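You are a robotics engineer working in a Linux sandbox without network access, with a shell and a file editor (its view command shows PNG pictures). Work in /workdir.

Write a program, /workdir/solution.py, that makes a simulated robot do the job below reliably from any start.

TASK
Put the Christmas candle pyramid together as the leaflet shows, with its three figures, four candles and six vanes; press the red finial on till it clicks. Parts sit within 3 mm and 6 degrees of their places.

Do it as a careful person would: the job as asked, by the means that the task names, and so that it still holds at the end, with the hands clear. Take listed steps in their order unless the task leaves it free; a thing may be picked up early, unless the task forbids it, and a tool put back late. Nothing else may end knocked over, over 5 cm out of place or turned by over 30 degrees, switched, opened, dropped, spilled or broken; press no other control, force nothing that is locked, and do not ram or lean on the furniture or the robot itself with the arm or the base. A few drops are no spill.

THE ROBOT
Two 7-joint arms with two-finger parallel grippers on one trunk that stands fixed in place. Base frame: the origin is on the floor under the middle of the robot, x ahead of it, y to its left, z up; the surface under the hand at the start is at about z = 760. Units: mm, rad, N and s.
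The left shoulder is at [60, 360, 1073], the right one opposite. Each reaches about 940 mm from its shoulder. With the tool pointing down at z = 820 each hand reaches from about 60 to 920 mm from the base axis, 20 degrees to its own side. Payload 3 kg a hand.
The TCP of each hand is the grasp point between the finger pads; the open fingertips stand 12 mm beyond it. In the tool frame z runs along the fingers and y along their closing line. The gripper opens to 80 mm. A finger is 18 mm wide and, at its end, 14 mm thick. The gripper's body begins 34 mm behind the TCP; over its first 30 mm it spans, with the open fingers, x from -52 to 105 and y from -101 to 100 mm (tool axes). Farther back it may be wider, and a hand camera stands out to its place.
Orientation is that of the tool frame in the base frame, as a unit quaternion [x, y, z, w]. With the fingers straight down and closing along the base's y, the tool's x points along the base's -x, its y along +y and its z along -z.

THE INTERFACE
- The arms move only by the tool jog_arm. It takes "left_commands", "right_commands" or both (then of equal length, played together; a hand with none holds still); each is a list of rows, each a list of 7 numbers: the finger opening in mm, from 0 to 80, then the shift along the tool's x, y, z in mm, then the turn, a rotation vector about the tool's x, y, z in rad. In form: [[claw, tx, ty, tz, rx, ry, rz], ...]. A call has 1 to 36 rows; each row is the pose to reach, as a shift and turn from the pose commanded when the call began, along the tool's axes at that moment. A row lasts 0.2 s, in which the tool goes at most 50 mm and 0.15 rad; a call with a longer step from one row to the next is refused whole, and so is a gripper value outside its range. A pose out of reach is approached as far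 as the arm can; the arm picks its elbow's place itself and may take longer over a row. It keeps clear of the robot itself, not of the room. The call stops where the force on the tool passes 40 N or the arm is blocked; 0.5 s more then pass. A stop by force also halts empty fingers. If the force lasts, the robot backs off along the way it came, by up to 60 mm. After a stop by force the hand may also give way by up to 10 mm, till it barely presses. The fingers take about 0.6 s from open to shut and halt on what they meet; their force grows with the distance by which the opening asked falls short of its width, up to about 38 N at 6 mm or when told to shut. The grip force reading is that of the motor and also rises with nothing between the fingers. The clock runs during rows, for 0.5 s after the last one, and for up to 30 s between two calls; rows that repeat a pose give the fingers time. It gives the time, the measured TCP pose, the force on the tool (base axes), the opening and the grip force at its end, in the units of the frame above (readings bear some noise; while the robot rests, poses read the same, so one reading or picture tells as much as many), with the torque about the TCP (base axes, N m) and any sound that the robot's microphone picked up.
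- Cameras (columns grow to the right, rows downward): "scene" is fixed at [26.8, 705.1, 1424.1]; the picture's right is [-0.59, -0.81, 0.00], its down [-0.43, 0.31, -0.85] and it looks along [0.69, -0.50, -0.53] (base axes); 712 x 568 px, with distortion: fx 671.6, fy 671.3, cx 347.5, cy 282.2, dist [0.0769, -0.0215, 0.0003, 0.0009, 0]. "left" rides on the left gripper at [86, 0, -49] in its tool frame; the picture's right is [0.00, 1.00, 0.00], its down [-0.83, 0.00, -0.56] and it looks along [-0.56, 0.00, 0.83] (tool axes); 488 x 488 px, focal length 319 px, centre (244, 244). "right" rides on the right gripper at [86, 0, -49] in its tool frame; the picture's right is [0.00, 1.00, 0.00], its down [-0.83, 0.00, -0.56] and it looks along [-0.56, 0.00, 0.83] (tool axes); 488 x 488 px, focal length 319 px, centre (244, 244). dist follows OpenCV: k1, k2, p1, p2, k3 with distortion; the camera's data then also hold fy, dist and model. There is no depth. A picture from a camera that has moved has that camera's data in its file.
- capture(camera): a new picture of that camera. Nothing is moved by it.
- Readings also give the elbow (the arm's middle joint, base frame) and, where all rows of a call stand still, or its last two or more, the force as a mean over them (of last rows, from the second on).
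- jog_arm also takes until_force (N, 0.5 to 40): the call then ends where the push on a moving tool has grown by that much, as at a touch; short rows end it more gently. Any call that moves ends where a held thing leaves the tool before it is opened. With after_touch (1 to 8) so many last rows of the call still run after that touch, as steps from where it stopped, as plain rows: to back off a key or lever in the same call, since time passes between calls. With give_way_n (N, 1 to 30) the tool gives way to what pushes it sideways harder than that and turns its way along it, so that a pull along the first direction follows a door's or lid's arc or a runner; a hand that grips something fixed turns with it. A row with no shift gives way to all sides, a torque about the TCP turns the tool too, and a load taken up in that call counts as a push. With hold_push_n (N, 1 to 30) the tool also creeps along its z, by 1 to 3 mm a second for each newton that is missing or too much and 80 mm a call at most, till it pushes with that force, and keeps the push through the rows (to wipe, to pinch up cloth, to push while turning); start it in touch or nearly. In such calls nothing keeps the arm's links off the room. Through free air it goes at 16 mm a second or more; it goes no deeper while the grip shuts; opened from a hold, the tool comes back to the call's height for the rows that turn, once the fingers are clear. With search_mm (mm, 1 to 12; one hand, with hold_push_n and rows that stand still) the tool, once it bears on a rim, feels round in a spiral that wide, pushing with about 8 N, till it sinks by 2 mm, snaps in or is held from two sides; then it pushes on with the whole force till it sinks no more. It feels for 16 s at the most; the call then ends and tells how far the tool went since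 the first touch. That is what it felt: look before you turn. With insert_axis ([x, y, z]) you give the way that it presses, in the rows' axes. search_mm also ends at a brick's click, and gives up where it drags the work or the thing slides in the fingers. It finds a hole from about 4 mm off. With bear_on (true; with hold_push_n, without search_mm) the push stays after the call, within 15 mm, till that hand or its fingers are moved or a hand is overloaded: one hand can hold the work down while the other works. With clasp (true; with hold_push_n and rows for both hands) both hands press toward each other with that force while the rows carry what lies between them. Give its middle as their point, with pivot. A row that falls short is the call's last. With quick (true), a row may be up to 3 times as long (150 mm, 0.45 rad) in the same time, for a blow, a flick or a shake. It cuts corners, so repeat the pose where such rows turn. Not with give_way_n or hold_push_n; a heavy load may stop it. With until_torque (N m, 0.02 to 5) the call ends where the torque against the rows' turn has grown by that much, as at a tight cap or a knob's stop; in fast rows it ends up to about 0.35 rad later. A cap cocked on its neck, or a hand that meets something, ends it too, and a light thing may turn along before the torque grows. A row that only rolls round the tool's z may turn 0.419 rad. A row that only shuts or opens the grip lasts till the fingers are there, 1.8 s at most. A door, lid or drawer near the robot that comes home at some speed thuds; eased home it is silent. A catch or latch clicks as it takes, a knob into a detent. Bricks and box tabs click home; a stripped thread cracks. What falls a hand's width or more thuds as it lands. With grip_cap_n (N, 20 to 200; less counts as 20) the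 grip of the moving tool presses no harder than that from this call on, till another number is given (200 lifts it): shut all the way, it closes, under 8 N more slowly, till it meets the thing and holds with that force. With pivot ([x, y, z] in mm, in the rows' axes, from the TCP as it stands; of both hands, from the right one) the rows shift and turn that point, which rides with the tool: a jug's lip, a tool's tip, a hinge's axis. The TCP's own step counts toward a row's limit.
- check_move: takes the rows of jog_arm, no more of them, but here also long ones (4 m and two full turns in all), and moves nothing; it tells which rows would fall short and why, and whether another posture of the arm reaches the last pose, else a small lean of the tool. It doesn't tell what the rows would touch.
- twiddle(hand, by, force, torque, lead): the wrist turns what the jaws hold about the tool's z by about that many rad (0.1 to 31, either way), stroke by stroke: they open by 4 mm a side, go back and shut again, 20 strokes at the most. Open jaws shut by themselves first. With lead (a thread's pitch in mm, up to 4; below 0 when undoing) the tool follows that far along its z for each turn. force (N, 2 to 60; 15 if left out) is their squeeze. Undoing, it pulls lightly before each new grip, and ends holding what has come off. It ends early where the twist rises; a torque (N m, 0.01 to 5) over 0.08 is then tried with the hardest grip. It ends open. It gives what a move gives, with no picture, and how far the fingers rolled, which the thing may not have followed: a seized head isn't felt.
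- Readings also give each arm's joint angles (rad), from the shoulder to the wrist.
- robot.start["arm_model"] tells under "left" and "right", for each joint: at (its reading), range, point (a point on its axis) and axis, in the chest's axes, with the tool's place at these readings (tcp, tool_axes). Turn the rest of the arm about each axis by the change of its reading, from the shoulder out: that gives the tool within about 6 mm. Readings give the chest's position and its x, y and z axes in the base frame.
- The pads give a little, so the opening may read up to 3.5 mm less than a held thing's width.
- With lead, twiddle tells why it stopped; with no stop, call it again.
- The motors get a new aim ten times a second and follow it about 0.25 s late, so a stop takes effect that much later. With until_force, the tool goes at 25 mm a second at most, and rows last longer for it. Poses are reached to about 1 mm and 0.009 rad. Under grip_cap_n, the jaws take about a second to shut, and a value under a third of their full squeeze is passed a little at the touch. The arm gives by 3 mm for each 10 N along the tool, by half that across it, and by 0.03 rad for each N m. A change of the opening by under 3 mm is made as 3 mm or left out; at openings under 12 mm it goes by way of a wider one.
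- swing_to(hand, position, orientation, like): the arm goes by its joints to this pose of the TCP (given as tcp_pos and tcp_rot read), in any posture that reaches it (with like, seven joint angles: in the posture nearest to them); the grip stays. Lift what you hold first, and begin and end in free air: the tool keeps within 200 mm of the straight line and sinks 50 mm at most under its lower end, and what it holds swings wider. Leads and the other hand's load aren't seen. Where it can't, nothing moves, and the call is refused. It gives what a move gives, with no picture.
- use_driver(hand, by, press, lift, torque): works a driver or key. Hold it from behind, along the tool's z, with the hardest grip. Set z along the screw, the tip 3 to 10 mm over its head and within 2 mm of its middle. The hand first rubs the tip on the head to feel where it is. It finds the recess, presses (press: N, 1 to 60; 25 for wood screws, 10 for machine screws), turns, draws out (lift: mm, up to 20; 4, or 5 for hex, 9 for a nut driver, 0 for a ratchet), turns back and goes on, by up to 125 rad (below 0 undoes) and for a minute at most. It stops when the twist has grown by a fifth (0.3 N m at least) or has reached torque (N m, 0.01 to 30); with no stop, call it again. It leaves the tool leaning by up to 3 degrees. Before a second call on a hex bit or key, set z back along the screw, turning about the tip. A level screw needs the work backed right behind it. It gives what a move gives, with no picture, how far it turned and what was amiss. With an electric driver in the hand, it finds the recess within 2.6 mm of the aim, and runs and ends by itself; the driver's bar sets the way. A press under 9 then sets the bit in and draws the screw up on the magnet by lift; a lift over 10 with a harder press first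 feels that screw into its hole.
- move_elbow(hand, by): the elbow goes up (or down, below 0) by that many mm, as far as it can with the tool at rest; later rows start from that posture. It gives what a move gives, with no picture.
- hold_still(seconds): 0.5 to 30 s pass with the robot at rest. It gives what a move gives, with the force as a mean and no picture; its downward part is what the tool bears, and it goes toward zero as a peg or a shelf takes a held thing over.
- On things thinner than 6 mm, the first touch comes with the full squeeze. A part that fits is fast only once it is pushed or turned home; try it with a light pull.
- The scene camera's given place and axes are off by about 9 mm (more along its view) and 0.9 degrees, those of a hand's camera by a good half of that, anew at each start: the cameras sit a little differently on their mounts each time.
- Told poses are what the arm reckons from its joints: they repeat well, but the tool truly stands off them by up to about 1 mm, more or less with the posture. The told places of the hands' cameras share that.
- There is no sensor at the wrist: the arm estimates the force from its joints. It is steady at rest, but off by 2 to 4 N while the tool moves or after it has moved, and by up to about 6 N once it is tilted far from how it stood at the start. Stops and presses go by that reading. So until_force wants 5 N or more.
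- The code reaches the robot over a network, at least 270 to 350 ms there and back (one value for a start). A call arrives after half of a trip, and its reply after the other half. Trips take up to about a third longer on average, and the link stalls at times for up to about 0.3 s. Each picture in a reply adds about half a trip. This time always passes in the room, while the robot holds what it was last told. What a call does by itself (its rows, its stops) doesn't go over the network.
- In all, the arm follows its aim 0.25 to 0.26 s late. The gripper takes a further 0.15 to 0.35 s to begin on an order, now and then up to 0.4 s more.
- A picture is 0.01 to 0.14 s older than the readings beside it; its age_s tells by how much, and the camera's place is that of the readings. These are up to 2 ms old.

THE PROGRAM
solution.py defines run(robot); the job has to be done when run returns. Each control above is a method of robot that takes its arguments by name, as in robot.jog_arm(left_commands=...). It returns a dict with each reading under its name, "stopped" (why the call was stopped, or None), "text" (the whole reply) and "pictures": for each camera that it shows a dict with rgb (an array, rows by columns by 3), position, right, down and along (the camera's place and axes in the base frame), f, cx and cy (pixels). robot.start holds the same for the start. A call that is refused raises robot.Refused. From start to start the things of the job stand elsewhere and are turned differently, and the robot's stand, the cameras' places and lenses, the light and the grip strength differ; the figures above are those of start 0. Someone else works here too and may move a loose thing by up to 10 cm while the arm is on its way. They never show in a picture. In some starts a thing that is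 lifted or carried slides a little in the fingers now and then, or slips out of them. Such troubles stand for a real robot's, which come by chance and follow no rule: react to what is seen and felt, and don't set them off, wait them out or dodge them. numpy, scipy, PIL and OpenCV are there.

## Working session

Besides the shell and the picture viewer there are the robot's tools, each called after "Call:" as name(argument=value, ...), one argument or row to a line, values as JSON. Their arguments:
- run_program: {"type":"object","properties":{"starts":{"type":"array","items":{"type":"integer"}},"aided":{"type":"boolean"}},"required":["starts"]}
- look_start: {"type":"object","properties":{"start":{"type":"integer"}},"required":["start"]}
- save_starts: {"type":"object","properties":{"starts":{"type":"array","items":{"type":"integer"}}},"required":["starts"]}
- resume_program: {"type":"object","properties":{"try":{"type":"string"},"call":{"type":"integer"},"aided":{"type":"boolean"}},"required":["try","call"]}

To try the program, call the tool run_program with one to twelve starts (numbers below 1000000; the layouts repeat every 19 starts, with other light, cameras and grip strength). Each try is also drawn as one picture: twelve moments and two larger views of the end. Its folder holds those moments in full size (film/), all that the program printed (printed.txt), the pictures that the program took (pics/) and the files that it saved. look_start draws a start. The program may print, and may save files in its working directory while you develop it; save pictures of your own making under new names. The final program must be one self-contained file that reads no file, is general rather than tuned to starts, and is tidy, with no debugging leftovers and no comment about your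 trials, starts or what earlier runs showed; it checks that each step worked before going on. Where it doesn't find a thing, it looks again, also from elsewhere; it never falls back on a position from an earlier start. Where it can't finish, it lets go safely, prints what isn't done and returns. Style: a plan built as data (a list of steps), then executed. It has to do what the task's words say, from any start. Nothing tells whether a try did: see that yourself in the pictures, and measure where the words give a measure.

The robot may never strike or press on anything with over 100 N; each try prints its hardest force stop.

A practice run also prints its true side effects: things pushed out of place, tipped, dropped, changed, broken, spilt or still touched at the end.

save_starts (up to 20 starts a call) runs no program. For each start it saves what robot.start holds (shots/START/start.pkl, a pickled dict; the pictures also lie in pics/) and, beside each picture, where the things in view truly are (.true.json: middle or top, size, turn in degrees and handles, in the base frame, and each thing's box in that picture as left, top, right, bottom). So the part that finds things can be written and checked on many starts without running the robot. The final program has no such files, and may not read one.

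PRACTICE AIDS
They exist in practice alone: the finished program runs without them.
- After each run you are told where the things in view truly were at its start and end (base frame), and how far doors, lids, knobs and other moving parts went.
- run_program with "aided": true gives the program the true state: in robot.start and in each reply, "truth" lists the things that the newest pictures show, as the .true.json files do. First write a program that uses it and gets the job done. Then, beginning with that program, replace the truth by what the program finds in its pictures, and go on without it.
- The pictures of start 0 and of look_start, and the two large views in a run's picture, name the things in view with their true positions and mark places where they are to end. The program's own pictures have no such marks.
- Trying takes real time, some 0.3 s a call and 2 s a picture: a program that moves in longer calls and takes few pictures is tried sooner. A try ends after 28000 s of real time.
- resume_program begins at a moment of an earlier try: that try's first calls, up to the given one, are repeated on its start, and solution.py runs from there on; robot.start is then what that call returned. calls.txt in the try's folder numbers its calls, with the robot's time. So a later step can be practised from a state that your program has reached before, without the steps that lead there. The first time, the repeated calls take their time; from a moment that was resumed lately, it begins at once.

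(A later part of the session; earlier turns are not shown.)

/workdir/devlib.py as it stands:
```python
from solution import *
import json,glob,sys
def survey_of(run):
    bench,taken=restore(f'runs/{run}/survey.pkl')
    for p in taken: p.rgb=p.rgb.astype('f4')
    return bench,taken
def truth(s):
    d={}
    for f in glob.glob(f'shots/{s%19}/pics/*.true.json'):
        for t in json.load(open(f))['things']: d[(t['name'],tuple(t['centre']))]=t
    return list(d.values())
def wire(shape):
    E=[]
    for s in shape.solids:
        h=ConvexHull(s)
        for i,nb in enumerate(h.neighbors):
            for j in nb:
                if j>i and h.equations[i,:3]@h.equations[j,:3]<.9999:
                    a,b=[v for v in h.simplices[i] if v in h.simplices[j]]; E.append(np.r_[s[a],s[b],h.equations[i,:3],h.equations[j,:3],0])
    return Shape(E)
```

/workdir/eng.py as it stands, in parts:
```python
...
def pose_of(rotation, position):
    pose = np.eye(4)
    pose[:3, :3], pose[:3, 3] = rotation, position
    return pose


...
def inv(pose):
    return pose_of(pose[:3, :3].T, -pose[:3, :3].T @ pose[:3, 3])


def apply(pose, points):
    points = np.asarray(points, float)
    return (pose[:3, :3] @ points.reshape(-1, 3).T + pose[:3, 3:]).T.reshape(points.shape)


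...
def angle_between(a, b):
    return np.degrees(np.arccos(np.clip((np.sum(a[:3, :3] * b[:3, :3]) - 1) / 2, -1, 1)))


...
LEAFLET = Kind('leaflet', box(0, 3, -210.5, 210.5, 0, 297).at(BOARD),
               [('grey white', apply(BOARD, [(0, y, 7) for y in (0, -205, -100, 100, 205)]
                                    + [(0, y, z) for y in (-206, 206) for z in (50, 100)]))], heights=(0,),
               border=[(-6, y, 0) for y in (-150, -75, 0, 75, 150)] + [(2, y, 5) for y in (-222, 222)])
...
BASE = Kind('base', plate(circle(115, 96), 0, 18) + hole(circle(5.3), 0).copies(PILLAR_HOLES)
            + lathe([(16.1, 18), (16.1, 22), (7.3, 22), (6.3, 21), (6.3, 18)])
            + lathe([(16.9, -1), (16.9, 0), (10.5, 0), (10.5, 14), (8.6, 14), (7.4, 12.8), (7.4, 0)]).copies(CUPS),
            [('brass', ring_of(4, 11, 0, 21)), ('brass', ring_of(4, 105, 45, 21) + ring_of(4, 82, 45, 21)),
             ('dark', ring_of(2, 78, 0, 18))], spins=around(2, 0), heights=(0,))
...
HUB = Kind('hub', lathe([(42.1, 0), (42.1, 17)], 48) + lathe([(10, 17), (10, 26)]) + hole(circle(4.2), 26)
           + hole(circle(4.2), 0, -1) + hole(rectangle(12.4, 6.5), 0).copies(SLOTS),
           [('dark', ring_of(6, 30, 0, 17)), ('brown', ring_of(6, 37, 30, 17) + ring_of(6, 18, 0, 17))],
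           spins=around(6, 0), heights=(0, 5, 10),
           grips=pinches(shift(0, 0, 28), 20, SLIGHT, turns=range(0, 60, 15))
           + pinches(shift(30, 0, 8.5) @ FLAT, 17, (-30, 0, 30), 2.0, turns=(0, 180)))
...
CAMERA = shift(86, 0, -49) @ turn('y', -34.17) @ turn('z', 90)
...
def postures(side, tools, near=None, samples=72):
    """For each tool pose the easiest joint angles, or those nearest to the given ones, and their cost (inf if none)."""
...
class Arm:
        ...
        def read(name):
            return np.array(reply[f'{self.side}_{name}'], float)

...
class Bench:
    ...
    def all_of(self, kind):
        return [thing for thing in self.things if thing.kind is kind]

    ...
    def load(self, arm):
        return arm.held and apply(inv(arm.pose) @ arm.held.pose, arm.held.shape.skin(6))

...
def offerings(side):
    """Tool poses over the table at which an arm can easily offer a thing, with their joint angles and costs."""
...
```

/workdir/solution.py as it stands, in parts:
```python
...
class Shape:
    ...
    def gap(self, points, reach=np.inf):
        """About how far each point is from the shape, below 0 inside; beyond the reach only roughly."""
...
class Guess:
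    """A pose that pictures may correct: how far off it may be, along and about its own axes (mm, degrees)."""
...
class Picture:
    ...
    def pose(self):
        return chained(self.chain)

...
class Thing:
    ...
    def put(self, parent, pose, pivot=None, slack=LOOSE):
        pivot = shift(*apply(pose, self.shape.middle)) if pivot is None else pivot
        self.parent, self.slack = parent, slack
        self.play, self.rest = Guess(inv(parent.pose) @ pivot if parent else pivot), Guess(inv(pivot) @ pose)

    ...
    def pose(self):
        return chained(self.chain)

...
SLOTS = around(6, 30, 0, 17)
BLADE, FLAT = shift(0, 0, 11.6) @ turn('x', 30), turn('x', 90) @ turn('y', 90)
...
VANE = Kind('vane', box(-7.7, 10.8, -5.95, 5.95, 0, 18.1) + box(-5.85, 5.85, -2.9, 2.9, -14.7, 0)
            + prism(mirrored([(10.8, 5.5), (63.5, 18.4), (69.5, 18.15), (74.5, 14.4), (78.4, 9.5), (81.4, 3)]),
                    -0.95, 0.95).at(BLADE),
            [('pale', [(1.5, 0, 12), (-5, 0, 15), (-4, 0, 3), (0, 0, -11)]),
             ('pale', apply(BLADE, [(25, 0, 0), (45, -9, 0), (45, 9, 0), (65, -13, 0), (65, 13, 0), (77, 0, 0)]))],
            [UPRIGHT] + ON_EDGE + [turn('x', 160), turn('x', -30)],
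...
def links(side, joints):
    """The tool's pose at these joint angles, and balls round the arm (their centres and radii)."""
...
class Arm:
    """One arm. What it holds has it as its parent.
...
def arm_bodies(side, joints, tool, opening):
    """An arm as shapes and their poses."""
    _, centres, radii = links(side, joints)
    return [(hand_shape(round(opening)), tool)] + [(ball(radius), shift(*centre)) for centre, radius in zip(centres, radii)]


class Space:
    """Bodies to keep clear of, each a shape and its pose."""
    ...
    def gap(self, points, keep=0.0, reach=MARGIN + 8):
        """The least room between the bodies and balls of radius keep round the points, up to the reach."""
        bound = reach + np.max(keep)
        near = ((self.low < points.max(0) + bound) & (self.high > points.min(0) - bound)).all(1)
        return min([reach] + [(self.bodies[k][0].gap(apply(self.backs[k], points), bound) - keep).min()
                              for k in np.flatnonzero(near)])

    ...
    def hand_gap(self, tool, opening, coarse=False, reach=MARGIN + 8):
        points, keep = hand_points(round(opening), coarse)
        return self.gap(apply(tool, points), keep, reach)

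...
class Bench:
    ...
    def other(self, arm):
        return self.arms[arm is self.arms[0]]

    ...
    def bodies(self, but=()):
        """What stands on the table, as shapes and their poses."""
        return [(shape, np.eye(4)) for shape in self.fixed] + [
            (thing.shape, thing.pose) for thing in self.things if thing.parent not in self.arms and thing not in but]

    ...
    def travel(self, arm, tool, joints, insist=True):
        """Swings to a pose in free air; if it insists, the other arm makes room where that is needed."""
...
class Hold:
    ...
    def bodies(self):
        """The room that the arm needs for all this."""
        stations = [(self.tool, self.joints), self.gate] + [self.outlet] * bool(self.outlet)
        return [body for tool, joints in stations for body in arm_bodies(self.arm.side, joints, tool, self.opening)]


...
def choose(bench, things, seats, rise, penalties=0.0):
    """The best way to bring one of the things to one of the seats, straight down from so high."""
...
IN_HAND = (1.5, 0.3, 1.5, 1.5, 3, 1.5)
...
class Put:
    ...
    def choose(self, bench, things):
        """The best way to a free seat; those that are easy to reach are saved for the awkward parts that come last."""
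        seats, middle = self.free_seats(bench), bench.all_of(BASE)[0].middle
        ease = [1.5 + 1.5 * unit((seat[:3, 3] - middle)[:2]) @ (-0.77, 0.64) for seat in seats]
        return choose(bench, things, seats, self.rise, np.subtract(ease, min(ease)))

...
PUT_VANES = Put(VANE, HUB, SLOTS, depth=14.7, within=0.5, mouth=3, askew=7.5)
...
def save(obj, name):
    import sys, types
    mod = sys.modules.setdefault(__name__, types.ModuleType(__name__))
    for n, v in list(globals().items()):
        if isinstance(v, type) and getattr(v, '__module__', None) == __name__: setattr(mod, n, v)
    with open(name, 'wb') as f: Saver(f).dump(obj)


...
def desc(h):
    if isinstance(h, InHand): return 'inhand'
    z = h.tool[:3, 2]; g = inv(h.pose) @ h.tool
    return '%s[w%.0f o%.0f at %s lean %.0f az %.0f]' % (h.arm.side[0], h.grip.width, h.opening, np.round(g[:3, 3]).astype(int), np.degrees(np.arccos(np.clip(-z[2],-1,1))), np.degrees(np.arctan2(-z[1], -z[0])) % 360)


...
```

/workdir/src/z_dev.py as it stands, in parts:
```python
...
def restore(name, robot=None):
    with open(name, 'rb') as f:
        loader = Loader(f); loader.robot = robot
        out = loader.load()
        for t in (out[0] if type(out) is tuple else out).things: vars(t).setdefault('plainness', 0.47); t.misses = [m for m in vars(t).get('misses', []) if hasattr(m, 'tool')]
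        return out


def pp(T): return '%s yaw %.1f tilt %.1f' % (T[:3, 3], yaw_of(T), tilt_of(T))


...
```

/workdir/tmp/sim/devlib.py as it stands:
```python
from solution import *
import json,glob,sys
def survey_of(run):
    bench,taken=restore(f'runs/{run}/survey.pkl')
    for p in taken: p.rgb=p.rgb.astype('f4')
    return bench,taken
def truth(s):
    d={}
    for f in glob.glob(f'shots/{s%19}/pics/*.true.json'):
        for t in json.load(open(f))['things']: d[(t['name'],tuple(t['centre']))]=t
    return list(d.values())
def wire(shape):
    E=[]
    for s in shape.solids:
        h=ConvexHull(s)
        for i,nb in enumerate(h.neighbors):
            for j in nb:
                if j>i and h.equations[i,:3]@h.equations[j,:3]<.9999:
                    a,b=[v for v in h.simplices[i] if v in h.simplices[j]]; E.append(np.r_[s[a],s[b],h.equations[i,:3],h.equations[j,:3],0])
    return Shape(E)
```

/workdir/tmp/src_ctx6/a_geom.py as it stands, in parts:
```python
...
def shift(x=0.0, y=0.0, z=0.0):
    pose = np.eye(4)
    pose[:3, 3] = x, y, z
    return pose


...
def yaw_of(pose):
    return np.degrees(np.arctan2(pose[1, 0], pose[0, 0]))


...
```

View /workdir/tmp/a.png

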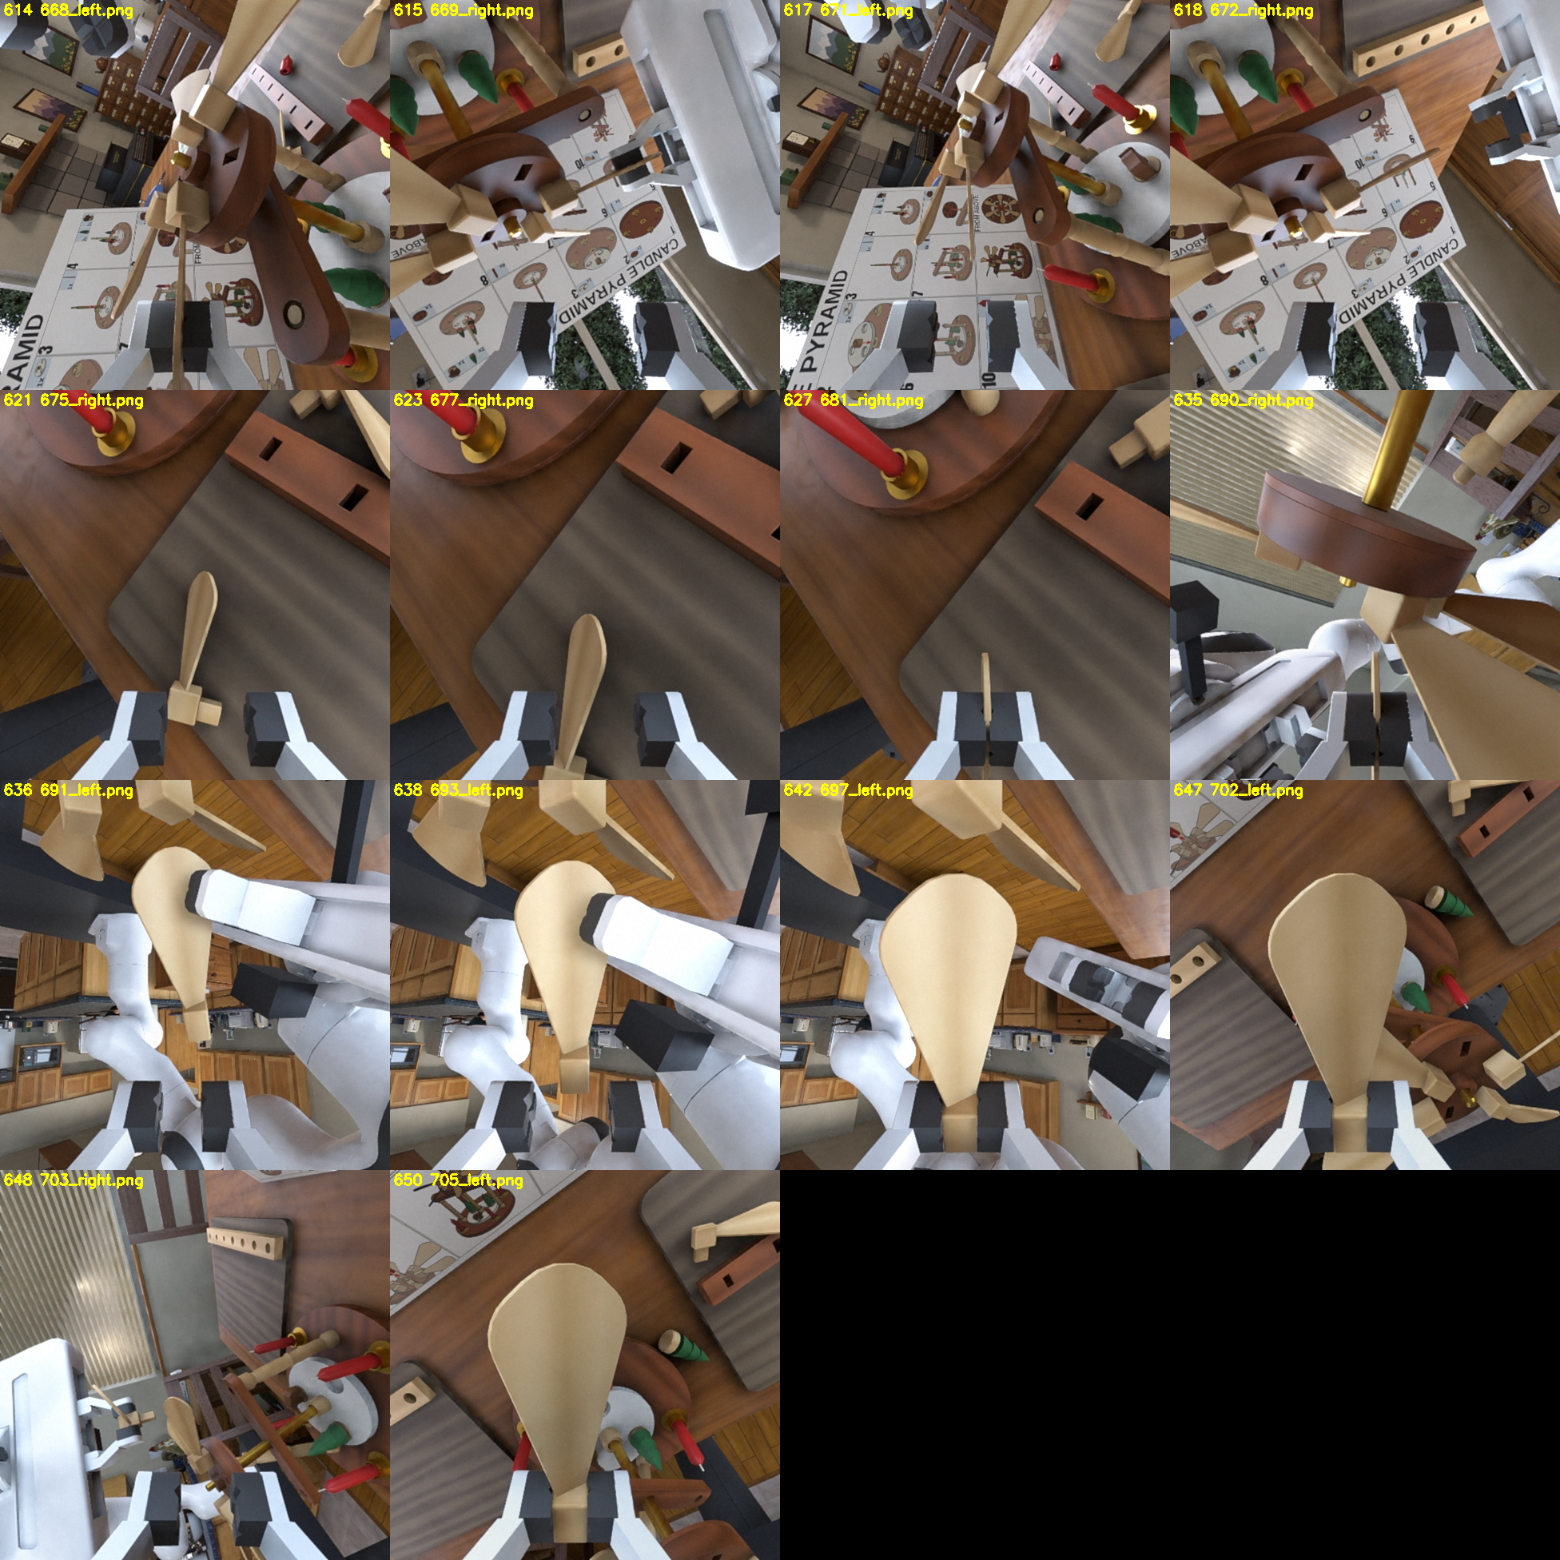

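```bash
cd /workdir && cat > tmp/r70.py <<'E'
import sys; sys.path.insert(0,'.')
from devlib import *
bench,_,_=restore('runs/027_start70/ck14.pkl')
def tool_of(n):
    d=json.load(open(f'runs/027_start70/pics/{n}.json')); return pose_of(Rotation.from_matrix(np.c_[d['right'],d['down'],d['along']]).as_matrix(),d['position'])@inv(CAMERA)
TL=tool_of('671_left'); TR=tool_of('681_right'); print(TL,TR)
print('base',pp(bench.all_of(BASE)[0].pose), 'hub', pp(bench.all_of(HUB)[0].pose), 'leaflet', pp(bench.all_of(LEAFLET)[0].pose))
for q in postures('left',TL,samples=72): print(q)
tools,joints,costs=offerings('right')
for T,q,c in zip(tools,joints,costs):
    if np.linalg.norm(T[:3,3]-(590,60,880))<1:
        d=apply(inv(T),[543.78,100.61,899.54])
        if abs(d[1])<14: print(np.round(d),T[:3,2],q,round(c,2))
E
python tmp/r70.py; awk '$1>=596 && $1<=613' runs/027_start70/log.txt | cut -c1-200
```

```text
[[ -0.87  -0.49   0.09 773.34]
 [ -0.14   0.07  -0.99 175.79]
 [  0.47  -0.87  -0.13 977.49]
 [  0.     0.     0.     1.  ]] [[   0.71    0.65    0.25  664.47]
 [   0.38   -0.67    0.64 -193.49]
 [   0.58   -0.36   -0.73  833.89]
 [   0.      0.      0.      1.  ]]
base [770.41  18.72 759.99] yaw -90.1 tilt 0.0 hub [770.56  18.52 936.71] yaw -96.6 tilt 0.2 leaflet [920.89  50.85 761.4 ] yaw -3.7 tilt 0.0
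[[-0.14  0.78  0.18  1.5   1.42  1.34 -0.18]]
[0.64]
[-64.   8.   7.] [-0.09  0.49 -0.87] [ 0.3   0.59  0.33  1.86  0.56  0.58 -2.15] 0.57
[-63. -13.  -9.] [-0.09  0.15 -0.98] [ 0.22  0.67  0.47  1.72 -0.16  0.81 -1.91] 0.57
[-57.   7. -29.] [ 0.16 -0.06 -0.98] [ 0.23  0.66  0.53  1.75 -0.66  0.82 -1.16] 0.57
[-59.  10.  24.] [-0.13  0.75 -0.64] [ 0.24  0.62  0.34  1.85  1.1   0.71 -2.65] 0.59
[-62. -13.  12.] [-0.25  0.43 -0.87] [ 0.34  0.64  0.27  1.71  0.49  0.85 -2.4 ] 0.6
[-62.  13. -11.] [ 0.25  0.43 -0.87] [ 0.26  0.57  0.42  2.06  0.13  0.09 -1.66] 0.6
[64. -8.  7.] [-0.09  0.49 -0.87] [0.16 0.62 0.49 1.87 0.41 0.55 1.08] 0.61
[-61.   6. -21.] [ 0.13  0.11 -0.98] [ 0.36  0.58  0.33  1.85 -0.3   0.58 -1.41] 0.61
[-60.   2. -25.] [-0.03 -0.17 -0.98] [ 0.18  0.81  0.67  1.52 -0.63  1.17 -1.41] 0.61
[63.  1. 14.] [-0.38  0.32 -0.87] [0.29 0.74 0.33 1.54 0.31 1.08 1.08] 0.62
[-55.  -1.  35.] [-0.59  0.49 -0.64] [ 0.14  0.9   0.46  1.38  0.46  1.3  -2.15] 0.62
[-55. -13. -32.] [ 0.47  0.17 -0.87] [ 0.47  0.54  0.15  1.97 -1.02  0.22 -0.91] 0.67
[-57.  -1. -30.] [ 0.13 -0.11 -0.98] [ 0.37  0.64  0.38  1.71 -0.53  0.87 -1.41] 0.68
[ 63.   4. -14.] [ 0.03  0.17 -0.98] [ 0.08  0.68  0.63  1.81 -0.41  0.67  1.58] 0.69
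[64.  1. -9.] [-0.13  0.11 -0.98] [ 0.38  0.65  0.3   1.66 -0.01  0.89  1.33] 0.71
[ 61.  -6. -21.] [ 0.13  0.11 -0.98] [ 0.22  0.62  0.48  1.84 -0.45  0.61  1.83] 0.78
[63. 10.  6.] [-0.5   0.   -0.87] [ 0.13  1.08  0.79  1.12 -0.34  1.56  1.33] 0.83
[-45.  -3. -46.] [ 0.25 -0.43 -0.87] [ 0.51  0.74  0.35  1.53 -0.8   1.21 -1.41] 0.93
[-21. -13. -60.] [ 0.59 -0.49 -0.64] [-0.03  1.29  1.31  1.67 -1.97  1.87 -1.41] 0.93
 597  1164s   track vane  0.76 n2 in hand [ 0.23  0.06  1.12 -0.39 -0.43 -0.25]
 598  1167s     l jog_arm 6  tcp [ 598.1 -118.5  921.9] F [-2.7  3.5 -0.2] w 17.8 
 599  1167s   track vane  0.69 n3 in hand [-0.03  0.09  1.28 -0.11 -0.12 -0.03]
 600  1170s     l jog_arm 5 {'until_force': 10} tcp [ 610.7 -131.1  908.9] F [-2.4  1.6 -0.7] w 17.8 
 601  1171s     l jog_arm 1  tcp [ 610.8 -130.8  908.9] F [-2.7  1.2 -0.5] w 1.4 
 602  1174s     r jog_arm 8  tcp [ 667.5 -229.7  899.3] F [-0.8 -2.4  0.6] w 28.4 
 603  1174s   track vane  0.75 n2 in hand [-3.   -0.99  1.28  0.06  2.35  1.7 ]
 603  1174s choose vane cost 3.0 [ 637.18 -172.04  867.54] yaw 117.7 tilt 29.1 inhand  -> l[w2 o18 at [62  4 13] lean 81 az 97]
 604  1180s     l swing_to   tcp [ 609.7   59.2 1112. ] F [-1.1  2.4 -0.5] w 1.4 
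 605  1185s     l swing_to   tcp [ 779.8  111.  1033.6] F [-5.4  1.4 -0.5] w 1.4 
 606  1187s     r swing_to   tcp [ 652.5 -104.9 1009.8] F [ 2.2 -2.6 -0.5] w 28.4 
 607  1190s     r swing_to   tcp [ 729.8   26.3 1037.7] F [ 0.6 -2.5  0.1] w 28.4 
 609  1190s   track vane  0.69 n12 in hand [-0.5  -0.14 -0.16 -0.11  0.03 -0.32] on host [ -31.62   -0.35   82.45   -1.61   -3.09 -177.99]
 610  1197s     l jog_arm 12 {'until_force': 10} tcp [782.4 109.  985.1] F [-5.3  1.9  0. ] w 1.4 
 612  1197s   track vane  0.69 n12 in hand [-0.3  -0.13 -0.31  0.08  0.06 -0.64] on host [ -30.02    0.02   35.22   -0.01   -0.71 -179.95]
 613  1204s     l jog_arm 11 {'until_force': 7} tcp [782.3 109.2 966.5] F [-4.3  1.4  0.1] w 1.4 
```

```bash
cd /workdir && cat > tmp/r70.py <<'E'
import sys; sys.path.insert(0,'.')
from devlib import *
import solution as S
bench,_,_=restore('runs/027_start70/ck14.pkl')
def tool_of(n):
    d=json.load(open(f'runs/027_start70/pics/{n}.json')); return pose_of(Rotation.from_matrix(np.c_[d['right'],d['down'],d['along']]).as_matrix(),d['position'])@inv(CAMERA)
TL=tool_of('671_left'); TR=tool_of('681_right')
L,R=bench.arms
def setarm(a,T,q=None,w=None):
    a.chain=[Guess(T),a.bias]; a.told=T; a.joints=postures(a.side,T)[0][0] if q is None else q
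    if w: a.width=a.opening=w
setarm(L,TL,w=18.4); setarm(R,TR,w=1.1)
hub=bench.all_of(HUB)[0]; V=bench.all_of(VANE)
seats=[hub.pose@s for s in SLOTS]; print([round(yaw_of(s)) for s in seats])
use=[s for s in seats if min(abs((yaw_of(s)-a+180)%360-180) for a in (83,23,-97,-157))<10]
for v,s in zip(V,use): v.put(hub,s)
v=V[4]; V[5].put(None,shift(0,0,-300)@V[5].pose)
# vane pose from log: pos, yaw, tilt -> search roll so that the blade is between the pads
best=[]
for a in range(0,360,1):
  for b in range(0,360,2):
    P=pose_of(Rotation.from_euler('ZYZ',[a,97.9,b],degrees=True).as_matrix(),[626.02,-232.72,802.22])
    g=inv(P@BLADE)@R.pose
    best.append((abs(g[2,3])+abs(g[0,3]-60)/3+30*(1-abs(g[2,1]))+abs((yaw_of(P)-37.6+180)%360-180)/5,a,b,P))
best.sort(key=lambda x:x[0]); print(best[0][:3]); P=best[0][3]; print(inv(P)@R.pose)
R.held=v; v.put(R,P,R.pose,IN_HAND)
way=PUT_VANES.choose(bench,[v]); print(way[0],desc(way[2][0]),desc(way[2][1]),way[2][0].tool[:3,3],desc(way[3]))
pickle.dump(1,open('tmp/x','wb')); save((bench,way[2][0].tool,way[2][0].joints,way[2][1].gate),'tmp/r70.pkl')
E
python tmp/r70.py; grep -n "def yaw_of" -A4 src/a_geom.py
```

```text
[-97, -37, 23, 83, 143, -157]
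(np.float64(0.9792761066561251), 129, 256)
[[  0.91  -0.03   0.42  60.77]
 [ -0.35   0.49   0.8  -18.6 ]
 [ -0.23  -0.87   0.43   0.9 ]
 [  0.     0.     0.     1.  ]]
58:def yaw_of(pose):
59-    return np.degrees(np.arctan2(pose[1, 0], pose[0, 0]))
60-
61-
62-def tilt_of(pose):Traceback (most recent call last):
  File "/workdir/tmp/r70.py", line 27, in <module>
    way=PUT_VANES.choose(bench,[v]); print(way[0],desc(way[2][0]),desc(way[2][1]),way[2][0].tool[:3,3],desc(way[3]))
                                           ~~~^^^
TypeError: 'NoneType' object is not subscriptable
```

```bash
cd /workdir && python - <<'E'
s=open('tmp/r70.py').read()
i=s.index("best.sort")
s=s[:i]+'''best.sort(key=lambda x:x[0]); seen=[]
for b in best[:60]:
    if any(angle_between(b[3],p)<15 for p in seen): continue
    P=b[3]; seen.append(P); print(b[:3], np.round((inv(P)@R.pose)[:3,3]))
    R.held=v; v.put(R,P,R.pose,IN_HAND)
    way=PUT_VANES.choose(bench,[v])
    if way:
        print(way[0],desc(way[2][0]),desc(way[2][1]),way[2][0].tool[:3,3],way[2][0].pose[:3,3],desc(way[3]))
        save((bench,way[2][0].tool,way[2][0].joints,way[2][1].gate),'tmp/r70.pkl')
'''
open('tmp/r70.py','w').write(s)
E
python tmp/r70.py
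```

```text
[-97, -37, 23, 83, 143, -157]
(np.float64(0.9792761066561251), 129, 256) [ 61. -19.   1.]
(np.float64(1.8375932413190021), 121, 242) [63. -5.  8.]
6.904377977622019 r[w2 o18 at [63 -5  8] lean 30 az 280] l[w12 o28 at [ 4  0 15] lean 95 az 65] [590.  60. 880.] [543.41  87.85 913.06] l[w12 o22 at [ 4  0 15] lean 10 az 142]
(np.float64(2.289212264595897), 110, 224) [60. 11. 18.]
```

```bash
cd /workdir && cat > tmp/r70b.py <<'E'
import sys; sys.path.insert(0,'.')
from devlib import *
import solution as S
bench,T,q,gate=restore('tmp/r70.pkl'); L,R=bench.arms
def swing(arm,joints,pose):
    o=bench.other(arm)
    print(arm.side,'from',arm.joints,arm.pose[:3,3],'\n   to',joints,pose[:3,3],pose[:3,2])
    sp=Space(arm_bodies(o.side,o.joints,o.pose,o.width)); room=Space(bench.bodies())
    for f in np.linspace(0,1,11):
        q=arm.joints+f*(joints-arm.joints); T,c,r=links(arm.side,q)
        print('   %.2f'%f,T[:3,3].round(),T[:3,2].round(2),'other arm %.0f hand %.0f'%(sp.gap(c,r,200),sp.hand_gap(T,arm.width,True,200)),'room arm %.0f hand %.0f'%(room.gap(c,r,200),room.hand_gap(T,arm.width,True,200)),'wrist',c[8].round())
    arm.joints=joints; arm.chain=[Guess(pose),arm.bias]
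Arm.swing=swing
bench.travel(R,T,q); bench.travel(L,*gate)
E
python tmp/r70b.py
```

```text
right from [-0.21  0.59  0.44  2.04  1.22  0.44  1.51] [ 664.95 -194.26  834.54] 
   to [ 0.43 -0.05  0.31  2.22  0.67  0.78 -1.96] [ 440.   60. 1070.] [-0.09  0.49 -0.87]
   0.00 [ 664. -193.  834.] [ 0.25  0.64 -0.73] other arm 200 hand 200 room arm 96 hand 24 wrist [ 559. -265. 1019.]
   0.10 [ 655. -159.  861.] [ 0.21  0.65 -0.73] other arm 200 hand 200 room arm 84 hand 56 wrist [ 550. -239. 1043.]
   0.20 [ 643. -126.  887.] [ 0.16  0.65 -0.74] other arm 200 hand 200 room arm 73 hand 44 wrist [ 539. -214. 1067.]
   0.30 [626. -94. 913.] [ 0.12  0.65 -0.75] other arm 200 hand 198 room arm 95 hand 29 wrist [ 526. -190. 1090.]
   0.40 [606. -64. 938.] [ 0.07  0.64 -0.76] other arm 183 hand 167 room arm 114 hand 28 wrist [ 510. -167. 1114.]
   0.50 [584. -36. 963.] [ 0.03  0.63 -0.78] other arm 200 hand 130 room arm 118 hand 48 wrist [ 492. -145. 1137.]
   0.60 [558. -11. 986.] [-0.    0.61 -0.79] other arm 166 hand 144 room arm 123 hand 55 wrist [ 472. -125. 1159.]
   0.70 [ 531.   12. 1008.] [-0.03  0.58 -0.81] other arm 186 hand 141 room arm 122 hand 53 wrist [ 450. -107. 1181.]
   0.80 [ 502.   31. 1030.] [-0.06  0.56 -0.83] other arm 200 hand 136 room arm 141 hand 73 wrist [ 426.  -91. 1203.]
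   0.90 [ 471.   47. 1050.] [-0.08  0.53 -0.85] other arm 200 hand 148 room arm 177 hand 127 wrist [ 400.  -78. 1223.]
   1.00 [ 440.   60. 1070.] [-0.09  0.49 -0.87] other arm 200 hand 200 room arm 200 hand 135 wrist [ 374.  -67. 1243.]
right from [ 0.43 -0.05  0.31  2.22  0.67  0.78 -1.96] [ 439.88   58.96 1070.38] 
   to [ 0.3   0.59  0.33  1.86  0.56  0.58 -2.15] [590.  60. 880.] [-0.09  0.49 -0.87]
   0.00 [ 440.   60. 1070.] [-0.09  0.49 -0.87] other arm 200 hand 200 room arm 200 hand 135 wrist [ 374.  -67. 1243.]
   0.10 [ 457.   63. 1056.] [-0.09  0.49 -0.87] other arm 200 hand 179 room arm 196 hand 118 wrist [ 391.  -62. 1230.]
   0.20 [ 474.   66. 1040.] [-0.09  0.49 -0.87] other arm 200 hand 156 room arm 181 hand 101 wrist [ 407.  -58. 1215.]
   0.30 [ 490.   68. 1023.] [-0.09  0.49 -0.87] other arm 200 hand 134 room arm 164 hand 85 wrist [ 424.  -55. 1199.]
   0.40 [ 506.   69. 1006.] [-0.09  0.49 -0.87] other arm 192 hand 111 room arm 146 hand 69 wrist [ 439.  -52. 1183.]
   0.50 [522.  70. 987.] [-0.09  0.49 -0.87] other arm 169 hand 89 room arm 127 hand 55 wrist [ 455.  -51. 1165.]
   0.60 [537.  69. 967.] [-0.09  0.49 -0.87] other arm 147 hand 75 room arm 107 hand 41 wrist [ 469.  -49. 1146.]
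   0.70 [551.  68. 947.] [-0.09  0.49 -0.87] other arm 125 hand 70 room arm 86 hand 28 wrist [ 483.  -49. 1126.]
   0.80 [565.  66. 925.] [-0.09  0.49 -0.87] other arm 104 hand 74 room arm 64 hand 20 wrist [ 497.  -50. 1106.]
   0.90 [578.  64. 903.] [-0.09  0.49 -0.87] other arm 118 hand 71 room arm 41 hand 19 wrist [ 509.  -51. 1084.]
   1.00 [590.  60. 880.] [-0.09  0.49 -0.87] other arm 126 hand 78 room arm 17 hand 20 wrist [ 521.  -53. 1062.]
left from [-0.14  0.78  0.18  1.5   1.42  1.34 -0.18] [772.78 175.16 977.63] 
   to [-0.08  0.66  0.11  1.68  1.34  1.63 -0.2 ] [674.65 146.04 996.23] [-0.2  -0.98 -0.06]
   0.00 [773. 176. 977.] [ 0.09 -0.99 -0.13] other arm 131 hand 92 room arm 90 hand 34 wrist [ 687.  367. 1059.]
   0.10 [764. 172. 979.] [ 0.06 -0.99 -0.13] other arm 134 hand 87 room arm 87 hand 33 wrist [ 683.  365. 1060.]
   0.20 [754. 168. 981.] [ 0.03 -0.99 -0.12] other arm 137 hand 81 room arm 84 hand 32 wrist [ 680.  364. 1061.]
   0.30 [745. 164. 982.] [ 0.   -0.99 -0.12] other arm 139 hand 76 room arm 82 hand 34 wrist [ 677.  363. 1063.]
   0.40 [735. 161. 984.] [-0.03 -0.99 -0.11] other arm 136 hand 68 room arm 79 hand 38 wrist [ 674.  362. 1064.]
   0.50 [725. 158. 986.] [-0.06 -0.99 -0.1 ] other arm 134 hand 60 room arm 76 hand 43 wrist [ 670.  361. 1065.]
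   0.60 [715. 155. 988.] [-0.09 -0.99 -0.1 ] other arm 136 hand 53 room arm 74 hand 47 wrist [ 667.  360. 1066.]
   0.70 [705. 152. 990.] [-0.12 -0.99 -0.09] other arm 139 hand 48 room arm 71 hand 54 wrist [ 664.  359. 1067.]
   0.80 [695. 150. 992.] [-0.14 -0.99 -0.08] other arm 141 hand 43 room arm 69 hand 56 wrist [ 660.  359. 1068.]
   0.90 [685. 148. 994.] [-0.17 -0.98 -0.07] other arm 139 hand 40 room arm 67 hand 57 wrist [ 657.  358. 1069.]
   1.00 [675. 146. 996.] [-0.2  -0.98 -0.06] other arm 134 hand 37 room arm 66 hand 59 wrist [ 653.  357. 1070.]
left from [-0.08  0.66  0.11  1.68  1.34  1.63 -0.2 ] [673.95 145.61 996.44] 
   to [ 0.08  0.8  -0.09  1.76  1.29  1.91 -0.4 ] [575.68 143.06 903.83] [-0.42 -0.9   0.08]
   0.00 [675. 146. 996.] [-0.2  -0.98 -0.06] other arm 134 hand 37 room arm 66 hand 59 wrist [ 653.  357. 1070.]
   0.10 [665. 145. 985.] [-0.23 -0.97 -0.05] other arm 125 hand 31 room arm 73 hand 47 wrist [ 651.  357. 1059.]
   0.20 [656. 143. 974.] [-0.25 -0.97 -0.04] other arm 117 hand 28 room arm 80 hand 51 wrist [ 649.  356. 1047.]
   0.30 [646. 142. 964.] [-0.28 -0.96 -0.03] other arm 108 hand 26 room arm 86 hand 49 wrist [ 647.  356. 1036.]
   0.40 [636. 142. 954.] [-0.3  -0.95 -0.02] other arm 100 hand 26 room arm 92 hand 49 wrist [ 644.  355. 1025.]
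   0.50 [626. 141. 945.] [-0.33 -0.95 -0.  ] other arm 107 hand 25 room arm 95 hand 59 wrist [ 642.  355. 1014.]
   0.60 [616. 141. 936.] [-0.35 -0.94  0.01] other arm 111 hand 27 room arm 83 hand 60 wrist [ 639.  354. 1003.]
   0.70 [606. 141. 927.] [-0.37 -0.93  0.03] other arm 115 hand 31 room arm 72 hand 58 wrist [635. 354. 993.]
   0.80 [596. 142. 919.] [-0.39 -0.92  0.05] other arm 109 hand 34 room arm 72 hand 48 wrist [632. 354. 982.]
   0.90 [586. 142. 911.] [-0.41 -0.91  0.06] other arm 104 hand 37 room arm 72 hand 39 wrist [629. 354. 972.]
   1.00 [576. 143. 904.] [-0.42 -0.9   0.08] other arm 99 hand 38 room arm 61 hand 30 wrist [625. 355. 962.]
```

```bash
cd /workdir && cat src/a_geom.py | sed -n 1,120p; grep -n "class Picture" -A45 src/b_fit.py
```

```text
import contextlib
import functools
import heapq
import itertools

import cv2
import numpy as np
from scipy.spatial import ConvexHull, cKDTree
from scipy.spatial.transform import Rotation

# ---------------------------------------------------------------- poses (4 x 4, mm; angles in degrees)

UP = np.array([0.0, 0.0, 1.0])


def shift(x=0.0, y=0.0, z=0.0):
    pose = np.eye(4)
    pose[:3, 3] = x, y, z
    return pose


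def turn(axis, degrees):
    pose = np.eye(4)
    i, j = {'x': (1, 2), 'y': (2, 0), 'z': (0, 1)}[axis]
    c, s = np.cos(np.radians(degrees)), np.sin(np.radians(degrees))
    pose[i, i], pose[i, j], pose[j, i], pose[j, j] = c, -s, s, c
    return pose


def pose_of(rotation, position):
    pose = np.eye(4)
    pose[:3, :3], pose[:3, 3] = rotation, position
    return pose


def from_vector(vector):
    """The pose for a shift and a rotation vector (rad)."""
    return pose_of(cv2.Rodrigues(np.array(vector[3:], float))[0], vector[:3])


def to_vector(pose):
    return np.r_[pose[:3, 3], Rotation.from_matrix(pose[:3, :3]).as_rotvec()]


def inv(pose):
    return pose_of(pose[:3, :3].T, -pose[:3, :3].T @ pose[:3, 3])


def apply(pose, points):
    points = np.asarray(points, float)
    return (pose[:3, :3] @ points.reshape(-1, 3).T + pose[:3, 3:]).T.reshape(points.shape)


def unit(vectors):
    return vectors / np.maximum(np.linalg.norm(vectors, axis=-1, keepdims=True), 1e-9)


def yaw_of(pose):
    return np.degrees(np.arctan2(pose[1, 0], pose[0, 0]))


def tilt_of(pose):
    return np.degrees(np.arccos(np.clip(pose[2, 2], -1, 1)))


def angle_between(a, b):
    return np.degrees(np.arccos(np.clip((np.sum(a[:3, :3] * b[:3, :3]) - 1) / 2, -1, 1)))


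def distance(a, b):
    return np.linalg.norm(a[:3, 3] - b[:3, 3])


# ---------------------------------------------------------------- shapes

class Shape:
    """A rigid thing: its edges, to match with pictures, and convex solids, to hide things and keep clear of.

    An edge is a row of its two ends, the normals of its two faces and whether it is a crease."""

    def __init__(self, edges=(), solids=()):
        self.edges = np.array(edges, float).reshape(-1, 13)
        self.solids = [np.array(solid, float) for solid in solids]
        self._planes = None

    def __add__(self, other):
        return Shape(np.vstack([self.edges, other.edges]), self.solids + other.solids)

    def at(self, pose):
        e, rotation = self.edges, pose[:3, :3].T
        edges = np.c_[apply(pose, e[:, :3]), apply(pose, e[:, 3:6]), e[:, 6:9] @ rotation, e[:, 9:12] @ rotation,
                      e[:, 12]]
        return Shape(edges, [apply(pose, solid) for solid in self.solids])

    def copies(self, poses):
        return sum((self.at(pose) for pose in poses), Shape())

    def _prepare(self):
        if self._planes is None:
            groups = [np.unique(ConvexHull(solid).equations.round(5), axis=0) for solid in self.solids]
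            self._planes = np.vstack(groups)
            self._starts = np.cumsum([0] + [len(group) for group in groups[:-1]])
            self.corners = np.vstack(self.solids)
            self.low, self.high = self.corners.min(0), self.corners.max(0)
            self.middle, self.radius = (self.low + self.high) / 2, np.linalg.norm(self.high - self.low) / 2
        return self

    def hides(self, eye, points, grow):
        """Which of the points does the shape, grown by so many mm, hide from the eye?"""
        self._prepare()
        hidden = np.zeros(len(points), bool)
        rays = points - eye
        along = np.clip((rays @ (self.middle - eye)) / (rays * rays).sum(1), 0, 1)
        near = np.linalg.norm(eye + along[:, None] * rays - self.middle, axis=1) < self.radius + 2
        if near.any():
            rate = rays[near] @ self._planes[:, :3].T
            cut = (grow - self._planes[:, :3] @ eye - self._planes[:, 3]) / np.where(rate == 0, 1e-9, rate)
            enter = np.maximum.reduceat(np.where(rate < 0, cut, 0), self._starts, axis=1)
            leave = np.minimum.reduceat(np.where(rate >= 0, cut, 1), self._starts, axis=1)
            hidden[near] = (enter < np.minimum(leave, 1)).any(1)
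26:class Picture:
27-    """A hand camera's picture; chain leads from the base frame to the camera.
28-
29-    hands and covers are what may be in its way, each as a shape and its chain; cast is its colour cast."""
30-
31-    def __init__(self, data, chain, hands=(), covers=(), cast=(0, 0, 0)):
32-        self.rgb = cv2.GaussianBlur(np.asarray(data['rgb'], np.float32), (0, 0), 0.6)
33-        self.focal, self.centre = data['f'], np.array([data['cx'], data['cy']]) - 0.5
34-        self.size = np.array(self.rgb.shape[1::-1])
35-        self.chain, self.hands, self.covers, self.cast = list(chain), list(hands), list(covers), cast
36-
37-    @property
38-    def pose(self):
39-        return chained(self.chain)
40-
41-    def pixels(self, seen):
42-        """Where points, given in the camera's frame, show."""
43-        return self.centre + self.focal * seen[..., :2] / np.maximum(seen[..., 2:], 1)
44-
45-    def project(self, points):
46-        return self.pixels(apply(inv(self.pose), points))
47-
48-    def on_level(self, pixels, z):
49-        pixels, pose = np.atleast_2d(pixels), self.pose
50-        rays = np.c_[(pixels - self.centre) / self.focal, np.ones(len(pixels))] @ pose[:3, :3].T
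51-        return pose[:3, 3] + rays * (z - pose[2, 3]) / np.minimum(rays[:, 2:], -1e-3)
52-
53-    def inside(self, pixels, margin=3):
54-        return ((pixels > margin) & (pixels < self.size - 1 - margin)).all(-1)
55-
56-    def shows(self, point, within=np.inf):
57-        seen = apply(inv(self.pose), point)
58-        return 20 < seen[2] < within and self.inside(self.pixels(seen), 30)
59-
60-    def sample(self, pixels, layer=None):
61-        pixels = np.asarray(pixels, np.float32)
62-        return cv2.remap(self.rgb if layer is None else layer, pixels[..., 0], pixels[..., 1], cv2.INTER_LINEAR,
63-                         borderMode=cv2.BORDER_REPLICATE)
64-
65-    def covered(self, points, but=None):
66-        hidden, eye = np.zeros(len(points), bool), self.pose[:3, 3]
67-        for shape, chain in self.hands + self.covers:
68-            if chain[-1] is not but:
69-                back = inv(chained(chain))
70-                hidden |= shape.hides(apply(back, eye), apply(back, points), 0.7)
71-        return hidden
```

```bash
cd /workdir && sed -n 120,210p src/a_geom.py; sed -n 60,170p src/b_fit.py
```

```text
            hidden[near] = (enter < np.minimum(leave, 1)).any(1)
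        return hidden

    def gap(self, points, reach=np.inf):
        """About how far each point is from the shape, below 0 inside; beyond the reach only roughly."""
        self._prepare()
        x, y, z = (np.abs(points[:, k] - self.middle[k]) - (self.high[k] - self.middle[k]) for k in range(3))
        gaps = np.maximum(np.maximum(x, y), z)
        near = gaps < reach
        if near.any():
            heights = self._planes[:, :3] @ points[near].T + self._planes[:, 3:]
            gaps[near] = np.min([group.max(0) for group in np.split(heights, self._starts[1:])], axis=0)
        return gaps

    @functools.lru_cache(maxsize=200)
    def skin(self, spacing):
        """Points all over the surface, about so far apart."""
        corners, others = [], []
        for solid in self.solids:
            corners.append(solid)
            for triangle in solid[ConvexHull(solid).simplices]:
                steps = int(2 * np.ptp(triangle, axis=0).max() / spacing) + 1
                i, j = np.tril_indices(steps + 1)
                others.append(np.c_[steps - i, i - j, j] @ triangle / steps)
        points = np.vstack(corners + others)
        points = points[np.sort(np.unique(np.round(points / spacing), axis=0, return_index=True)[1])]
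        return points[self.gap(points) > -0.5]


def circle(radius, sides=32):
    angles = 2 * np.pi * np.arange(sides) / sides
    return radius * np.c_[np.cos(angles), np.sin(angles)]


def rectangle(length, width, corner=0.0):
    signs = [(1, 1), (-1, 1), (-1, -1), (1, -1)]
    if not corner:
        return np.array(signs) * [length / 2, width / 2]
    arcs = circle(corner, 24)
    return np.array([np.multiply(sign, [length / 2 - corner, width / 2 - corner]) + arcs[(6 * k + i) % 24]
                     for k, sign in enumerate(signs) for i in range(7)])


def at_height(outline, z):
    return np.c_[outline, np.full(len(outline), z)]


def edge_rows(start, end, normal_a, normal_b):
    normal_a, normal_b = np.broadcast_to(normal_a, start.shape), np.broadcast_to(normal_b, start.shape)
    return np.c_[start, end, normal_a, normal_b, (normal_a * normal_b).sum(1) < np.cos(np.radians(35))]


def loft(rings):
    """A body through level rings that run counter-clockwise; rings that go down again line a bore."""
    rings = np.array(rings, float)
    after = np.roll(rings, -1, axis=1)
    sides = unit(np.cross(after[1:] - rings[:-1], rings[1:] - after[:-1]))
    faces = [-UP] + list(sides) + [UP]
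    edges = [edge_rows(rings[k], after[k], faces[k], faces[k + 1]) for k in range(len(rings))]
    edges += [edge_rows(rings[k], rings[k + 1], sides[k], np.roll(sides[k], 1, axis=0)) for k in range(len(sides))]
    solids = [np.vstack(rings[k:k + 2]) for k in range(len(sides)) if rings[k + 1, 0, 2] > rings[k, 0, 2]]
    return Shape(np.vstack(edges), solids)


def lathe(profile, sides=32):
    return loft([at_height(circle(radius, sides), z) for radius, z in profile])


def prism(outline, low, high):
    return loft([at_height(outline, low), at_height(outline, high)])


def box(x0, x1, y0, y1, z0, z1):
    return prism(rectangle(x1 - x0, y1 - y0) + [(x0 + x1) / 2, (y0 + y1) / 2], z0, z1)


def hole(outline, z, facing=1):
    """The rim of a hole in a level face."""
    ring = at_height(outline, z)
    edges = edge_rows(ring, np.roll(ring, -1, axis=0), facing * UP, facing * UP)
    edges[:, 12] = 1
    return Shape(edges)


def around(count, radius, first=0.0, z=0.0):
    return [turn('z', first + 360 * k / count) @ shift(radius, 0, z) for k in range(count)]


    def sample(self, pixels, layer=None):
        pixels = np.asarray(pixels, np.float32)
        return cv2.remap(self.rgb if layer is None else layer, pixels[..., 0], pixels[..., 1], cv2.INTER_LINEAR,
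                         borderMode=cv2.BORDER_REPLICATE)

    def covered(self, points, but=None):
        hidden, eye = np.zeros(len(points), bool), self.pose[:3, 3]
        for shape, chain in self.hands + self.covers:
            if chain[-1] is not but:
                back = inv(chained(chain))
                hidden |= shape.hides(apply(back, eye), apply(back, points), 0.7)
        return hidden


def visible_edges(picture, shape, chain, most=400):
    """Points along the edges that show: in the shape's frame, as pixels, and the edges' normals in the picture."""
    placed = chained(chain)
    view = inv(picture.pose) @ placed
    eye, e = inv(view)[:3, 3], shape.edges
    sight = unit(eye - (e[:, :3] + e[:, 3:6]) / 2)
    facing_a, facing_b = (sight * e[:, 6:9]).sum(1), (sight * e[:, 9:12]).sum(1)
    e = e[((facing_a > 0) != (facing_b > 0)) | ((e[:, 12] > 0) & (np.minimum(facing_a, facing_b) > 0.1))]
    start, end = apply(view, e[:, :3]), apply(view, e[:, 3:6])
    run = picture.pixels(end) - picture.pixels(start)
    lengths = np.minimum(np.linalg.norm(run, axis=1), 600) * (np.minimum(start[:, 2], end[:, 2]) > 20)
    total = np.cumsum(np.r_[0, lengths])
    marks = np.arange(0.5, total[-1], max(2.0, total[-1] / most))
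    which = np.searchsorted(total, marks, side='right') - 1
    points = e[which, :3] + ((marks - total[which]) / lengths[which])[:, None] * (e[which, 3:6] - e[which, :3])
    pixels = picture.pixels(apply(view, points))
    normals = unit(run[which] @ [[0, 1.0], [-1.0, 0]])
    shows = picture.inside(pixels)
    if shape.solids:
        shows[shows] = ~shape.hides(eye, points[shows], -0.15)
    shows[shows] = ~picture.covered(apply(placed, points[shows]), chain[-1])
    return points[shows], pixels[shows], normals[shows]


def edge_offsets(picture, pixels, normals, reach):
    """How far along each normal the likeliest edge lies, and how clear it is (0 to 1)."""
    steps = np.arange(-np.ceil(reach) - 1.5, np.ceil(reach) + 1.6, 0.5)
    lines = pixels[:, None] + steps[:, None] * normals[:, None]
    along = (normals @ [[0, 1.0], [-1.0, 0]])[:, None]
    colours = (picture.sample(lines - along) + picture.sample(lines) + picture.sample(lines + along)) / 3
    slope = np.linalg.norm(colours[:, 2:] - colours[:, :-2], axis=2)
    before, here, after = slope[:, :-2], slope[:, 1:-1], slope[:, 2:]
    offsets = steps[2:-2] + 0.25 * (before - after) / np.minimum(before - 2 * here + after, -1e-6)
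    contrast = here / (60 + colours[:, 2:-2].mean(2))
    clear = np.where((here > before) & (here >= after), contrast ** 2 / (contrast ** 2 + 0.06 ** 2), 0)
    best = np.argmax(np.minimum(contrast, 0.5) ** 0.3 * clear * np.exp(-(steps[2:-2] / reach) ** 2), axis=1)
    rows = np.arange(len(pixels))
    return np.clip(offsets[rows, best], -reach - 1, reach + 1), clear[rows, best]


def rates(picture, chain, points, normals, columns):
    """How the edge points move along their normals with each guess that is free."""
    camera, world = picture.pose, apply(chained(chain), points)
    seen = apply(inv(camera), world)
    pull = np.c_[normals, -(normals * seen[:, :2]).sum(1) / seen[:, 2]] * picture.focal / seen[:, 2:]
    pull = pull @ camera[:3, :3].T
    table = np.zeros((len(points), 6 * len(columns)))
    for sign, links in ((1, chain), (-1, picture.chain)):
        pose = np.eye(4)
        for guess in links:
            pose = pose @ guess.pose
            if guess in columns:
                local = pull @ pose[:3, :3]
                table[:, columns[guess]:columns[guess] + 6] += sign * np.c_[
                    local, np.cross(apply(inv(pose), world), local)]
    return table


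def fit(sightings, reaches=(4, 3, 2, 1.5, 1.5), most=400):
    """Corrects all free guesses till the shapes' edges lie on those in the pictures.

    A sighting is (picture, shape, chain). Gives the share of each one's edges that match, and their counts."""
    free = list({guess: 0 for picture, _, chain in sightings for guess in picture.chain + list(chain)
                 if guess.spread is not None})
    columns = {guess: 6 * k for k, guess in enumerate(free)}
    stiffness = np.concatenate([guess.spread for guess in free] + [[]]) ** -2.0
    shares, counts = np.zeros(len(sightings)), np.zeros(len(sightings))
    for reach in reaches:
        tables, offsets, clears, owners = [], [], [], []
        for k, (picture, shape, chain) in enumerate(sightings):
            points, pixels, normals = visible_edges(picture, shape, chain, most)
            counts[k] = len(points)
            if len(points):
                offset, clear = edge_offsets(picture, pixels, normals, reach)
                tables.append(rates(picture, chain, points, normals, columns))
                offsets.append(offset), clears.append(clear), owners.append(np.full(len(points), k))
        if not tables:
            break
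        table, offset, clear, owner = map(np.concatenate, (tables, offsets, clears, owners))
        strayed = np.concatenate([to_vector(inv(guess.prior) @ guess.pose) for guess in free] + [[]])
        step, miss = np.zeros(len(strayed)), offset
        for width in (reach, reach / 2, reach / 3, reach / 4) if free else ():
            weight = 2.0 * clear / (1 + (miss / width) ** 2) ** 2 / max(1.0, reach / 2) ** 2
            step = np.linalg.solve(table.T @ (table * weight[:, None]) + np.diag(stiffness),
                                   table.T @ (weight * offset) - stiffness * strayed)
            miss = offset - table @ step
        for guess, column in columns.items():
            guess.pose = guess.pose @ from_vector(step[column:column + 6])
        shares = np.bincount(owner, clear * np.exp(-(miss / 0.9) ** 2), len(sightings)) / np.maximum(counts, 1)
    return shares, counts
```

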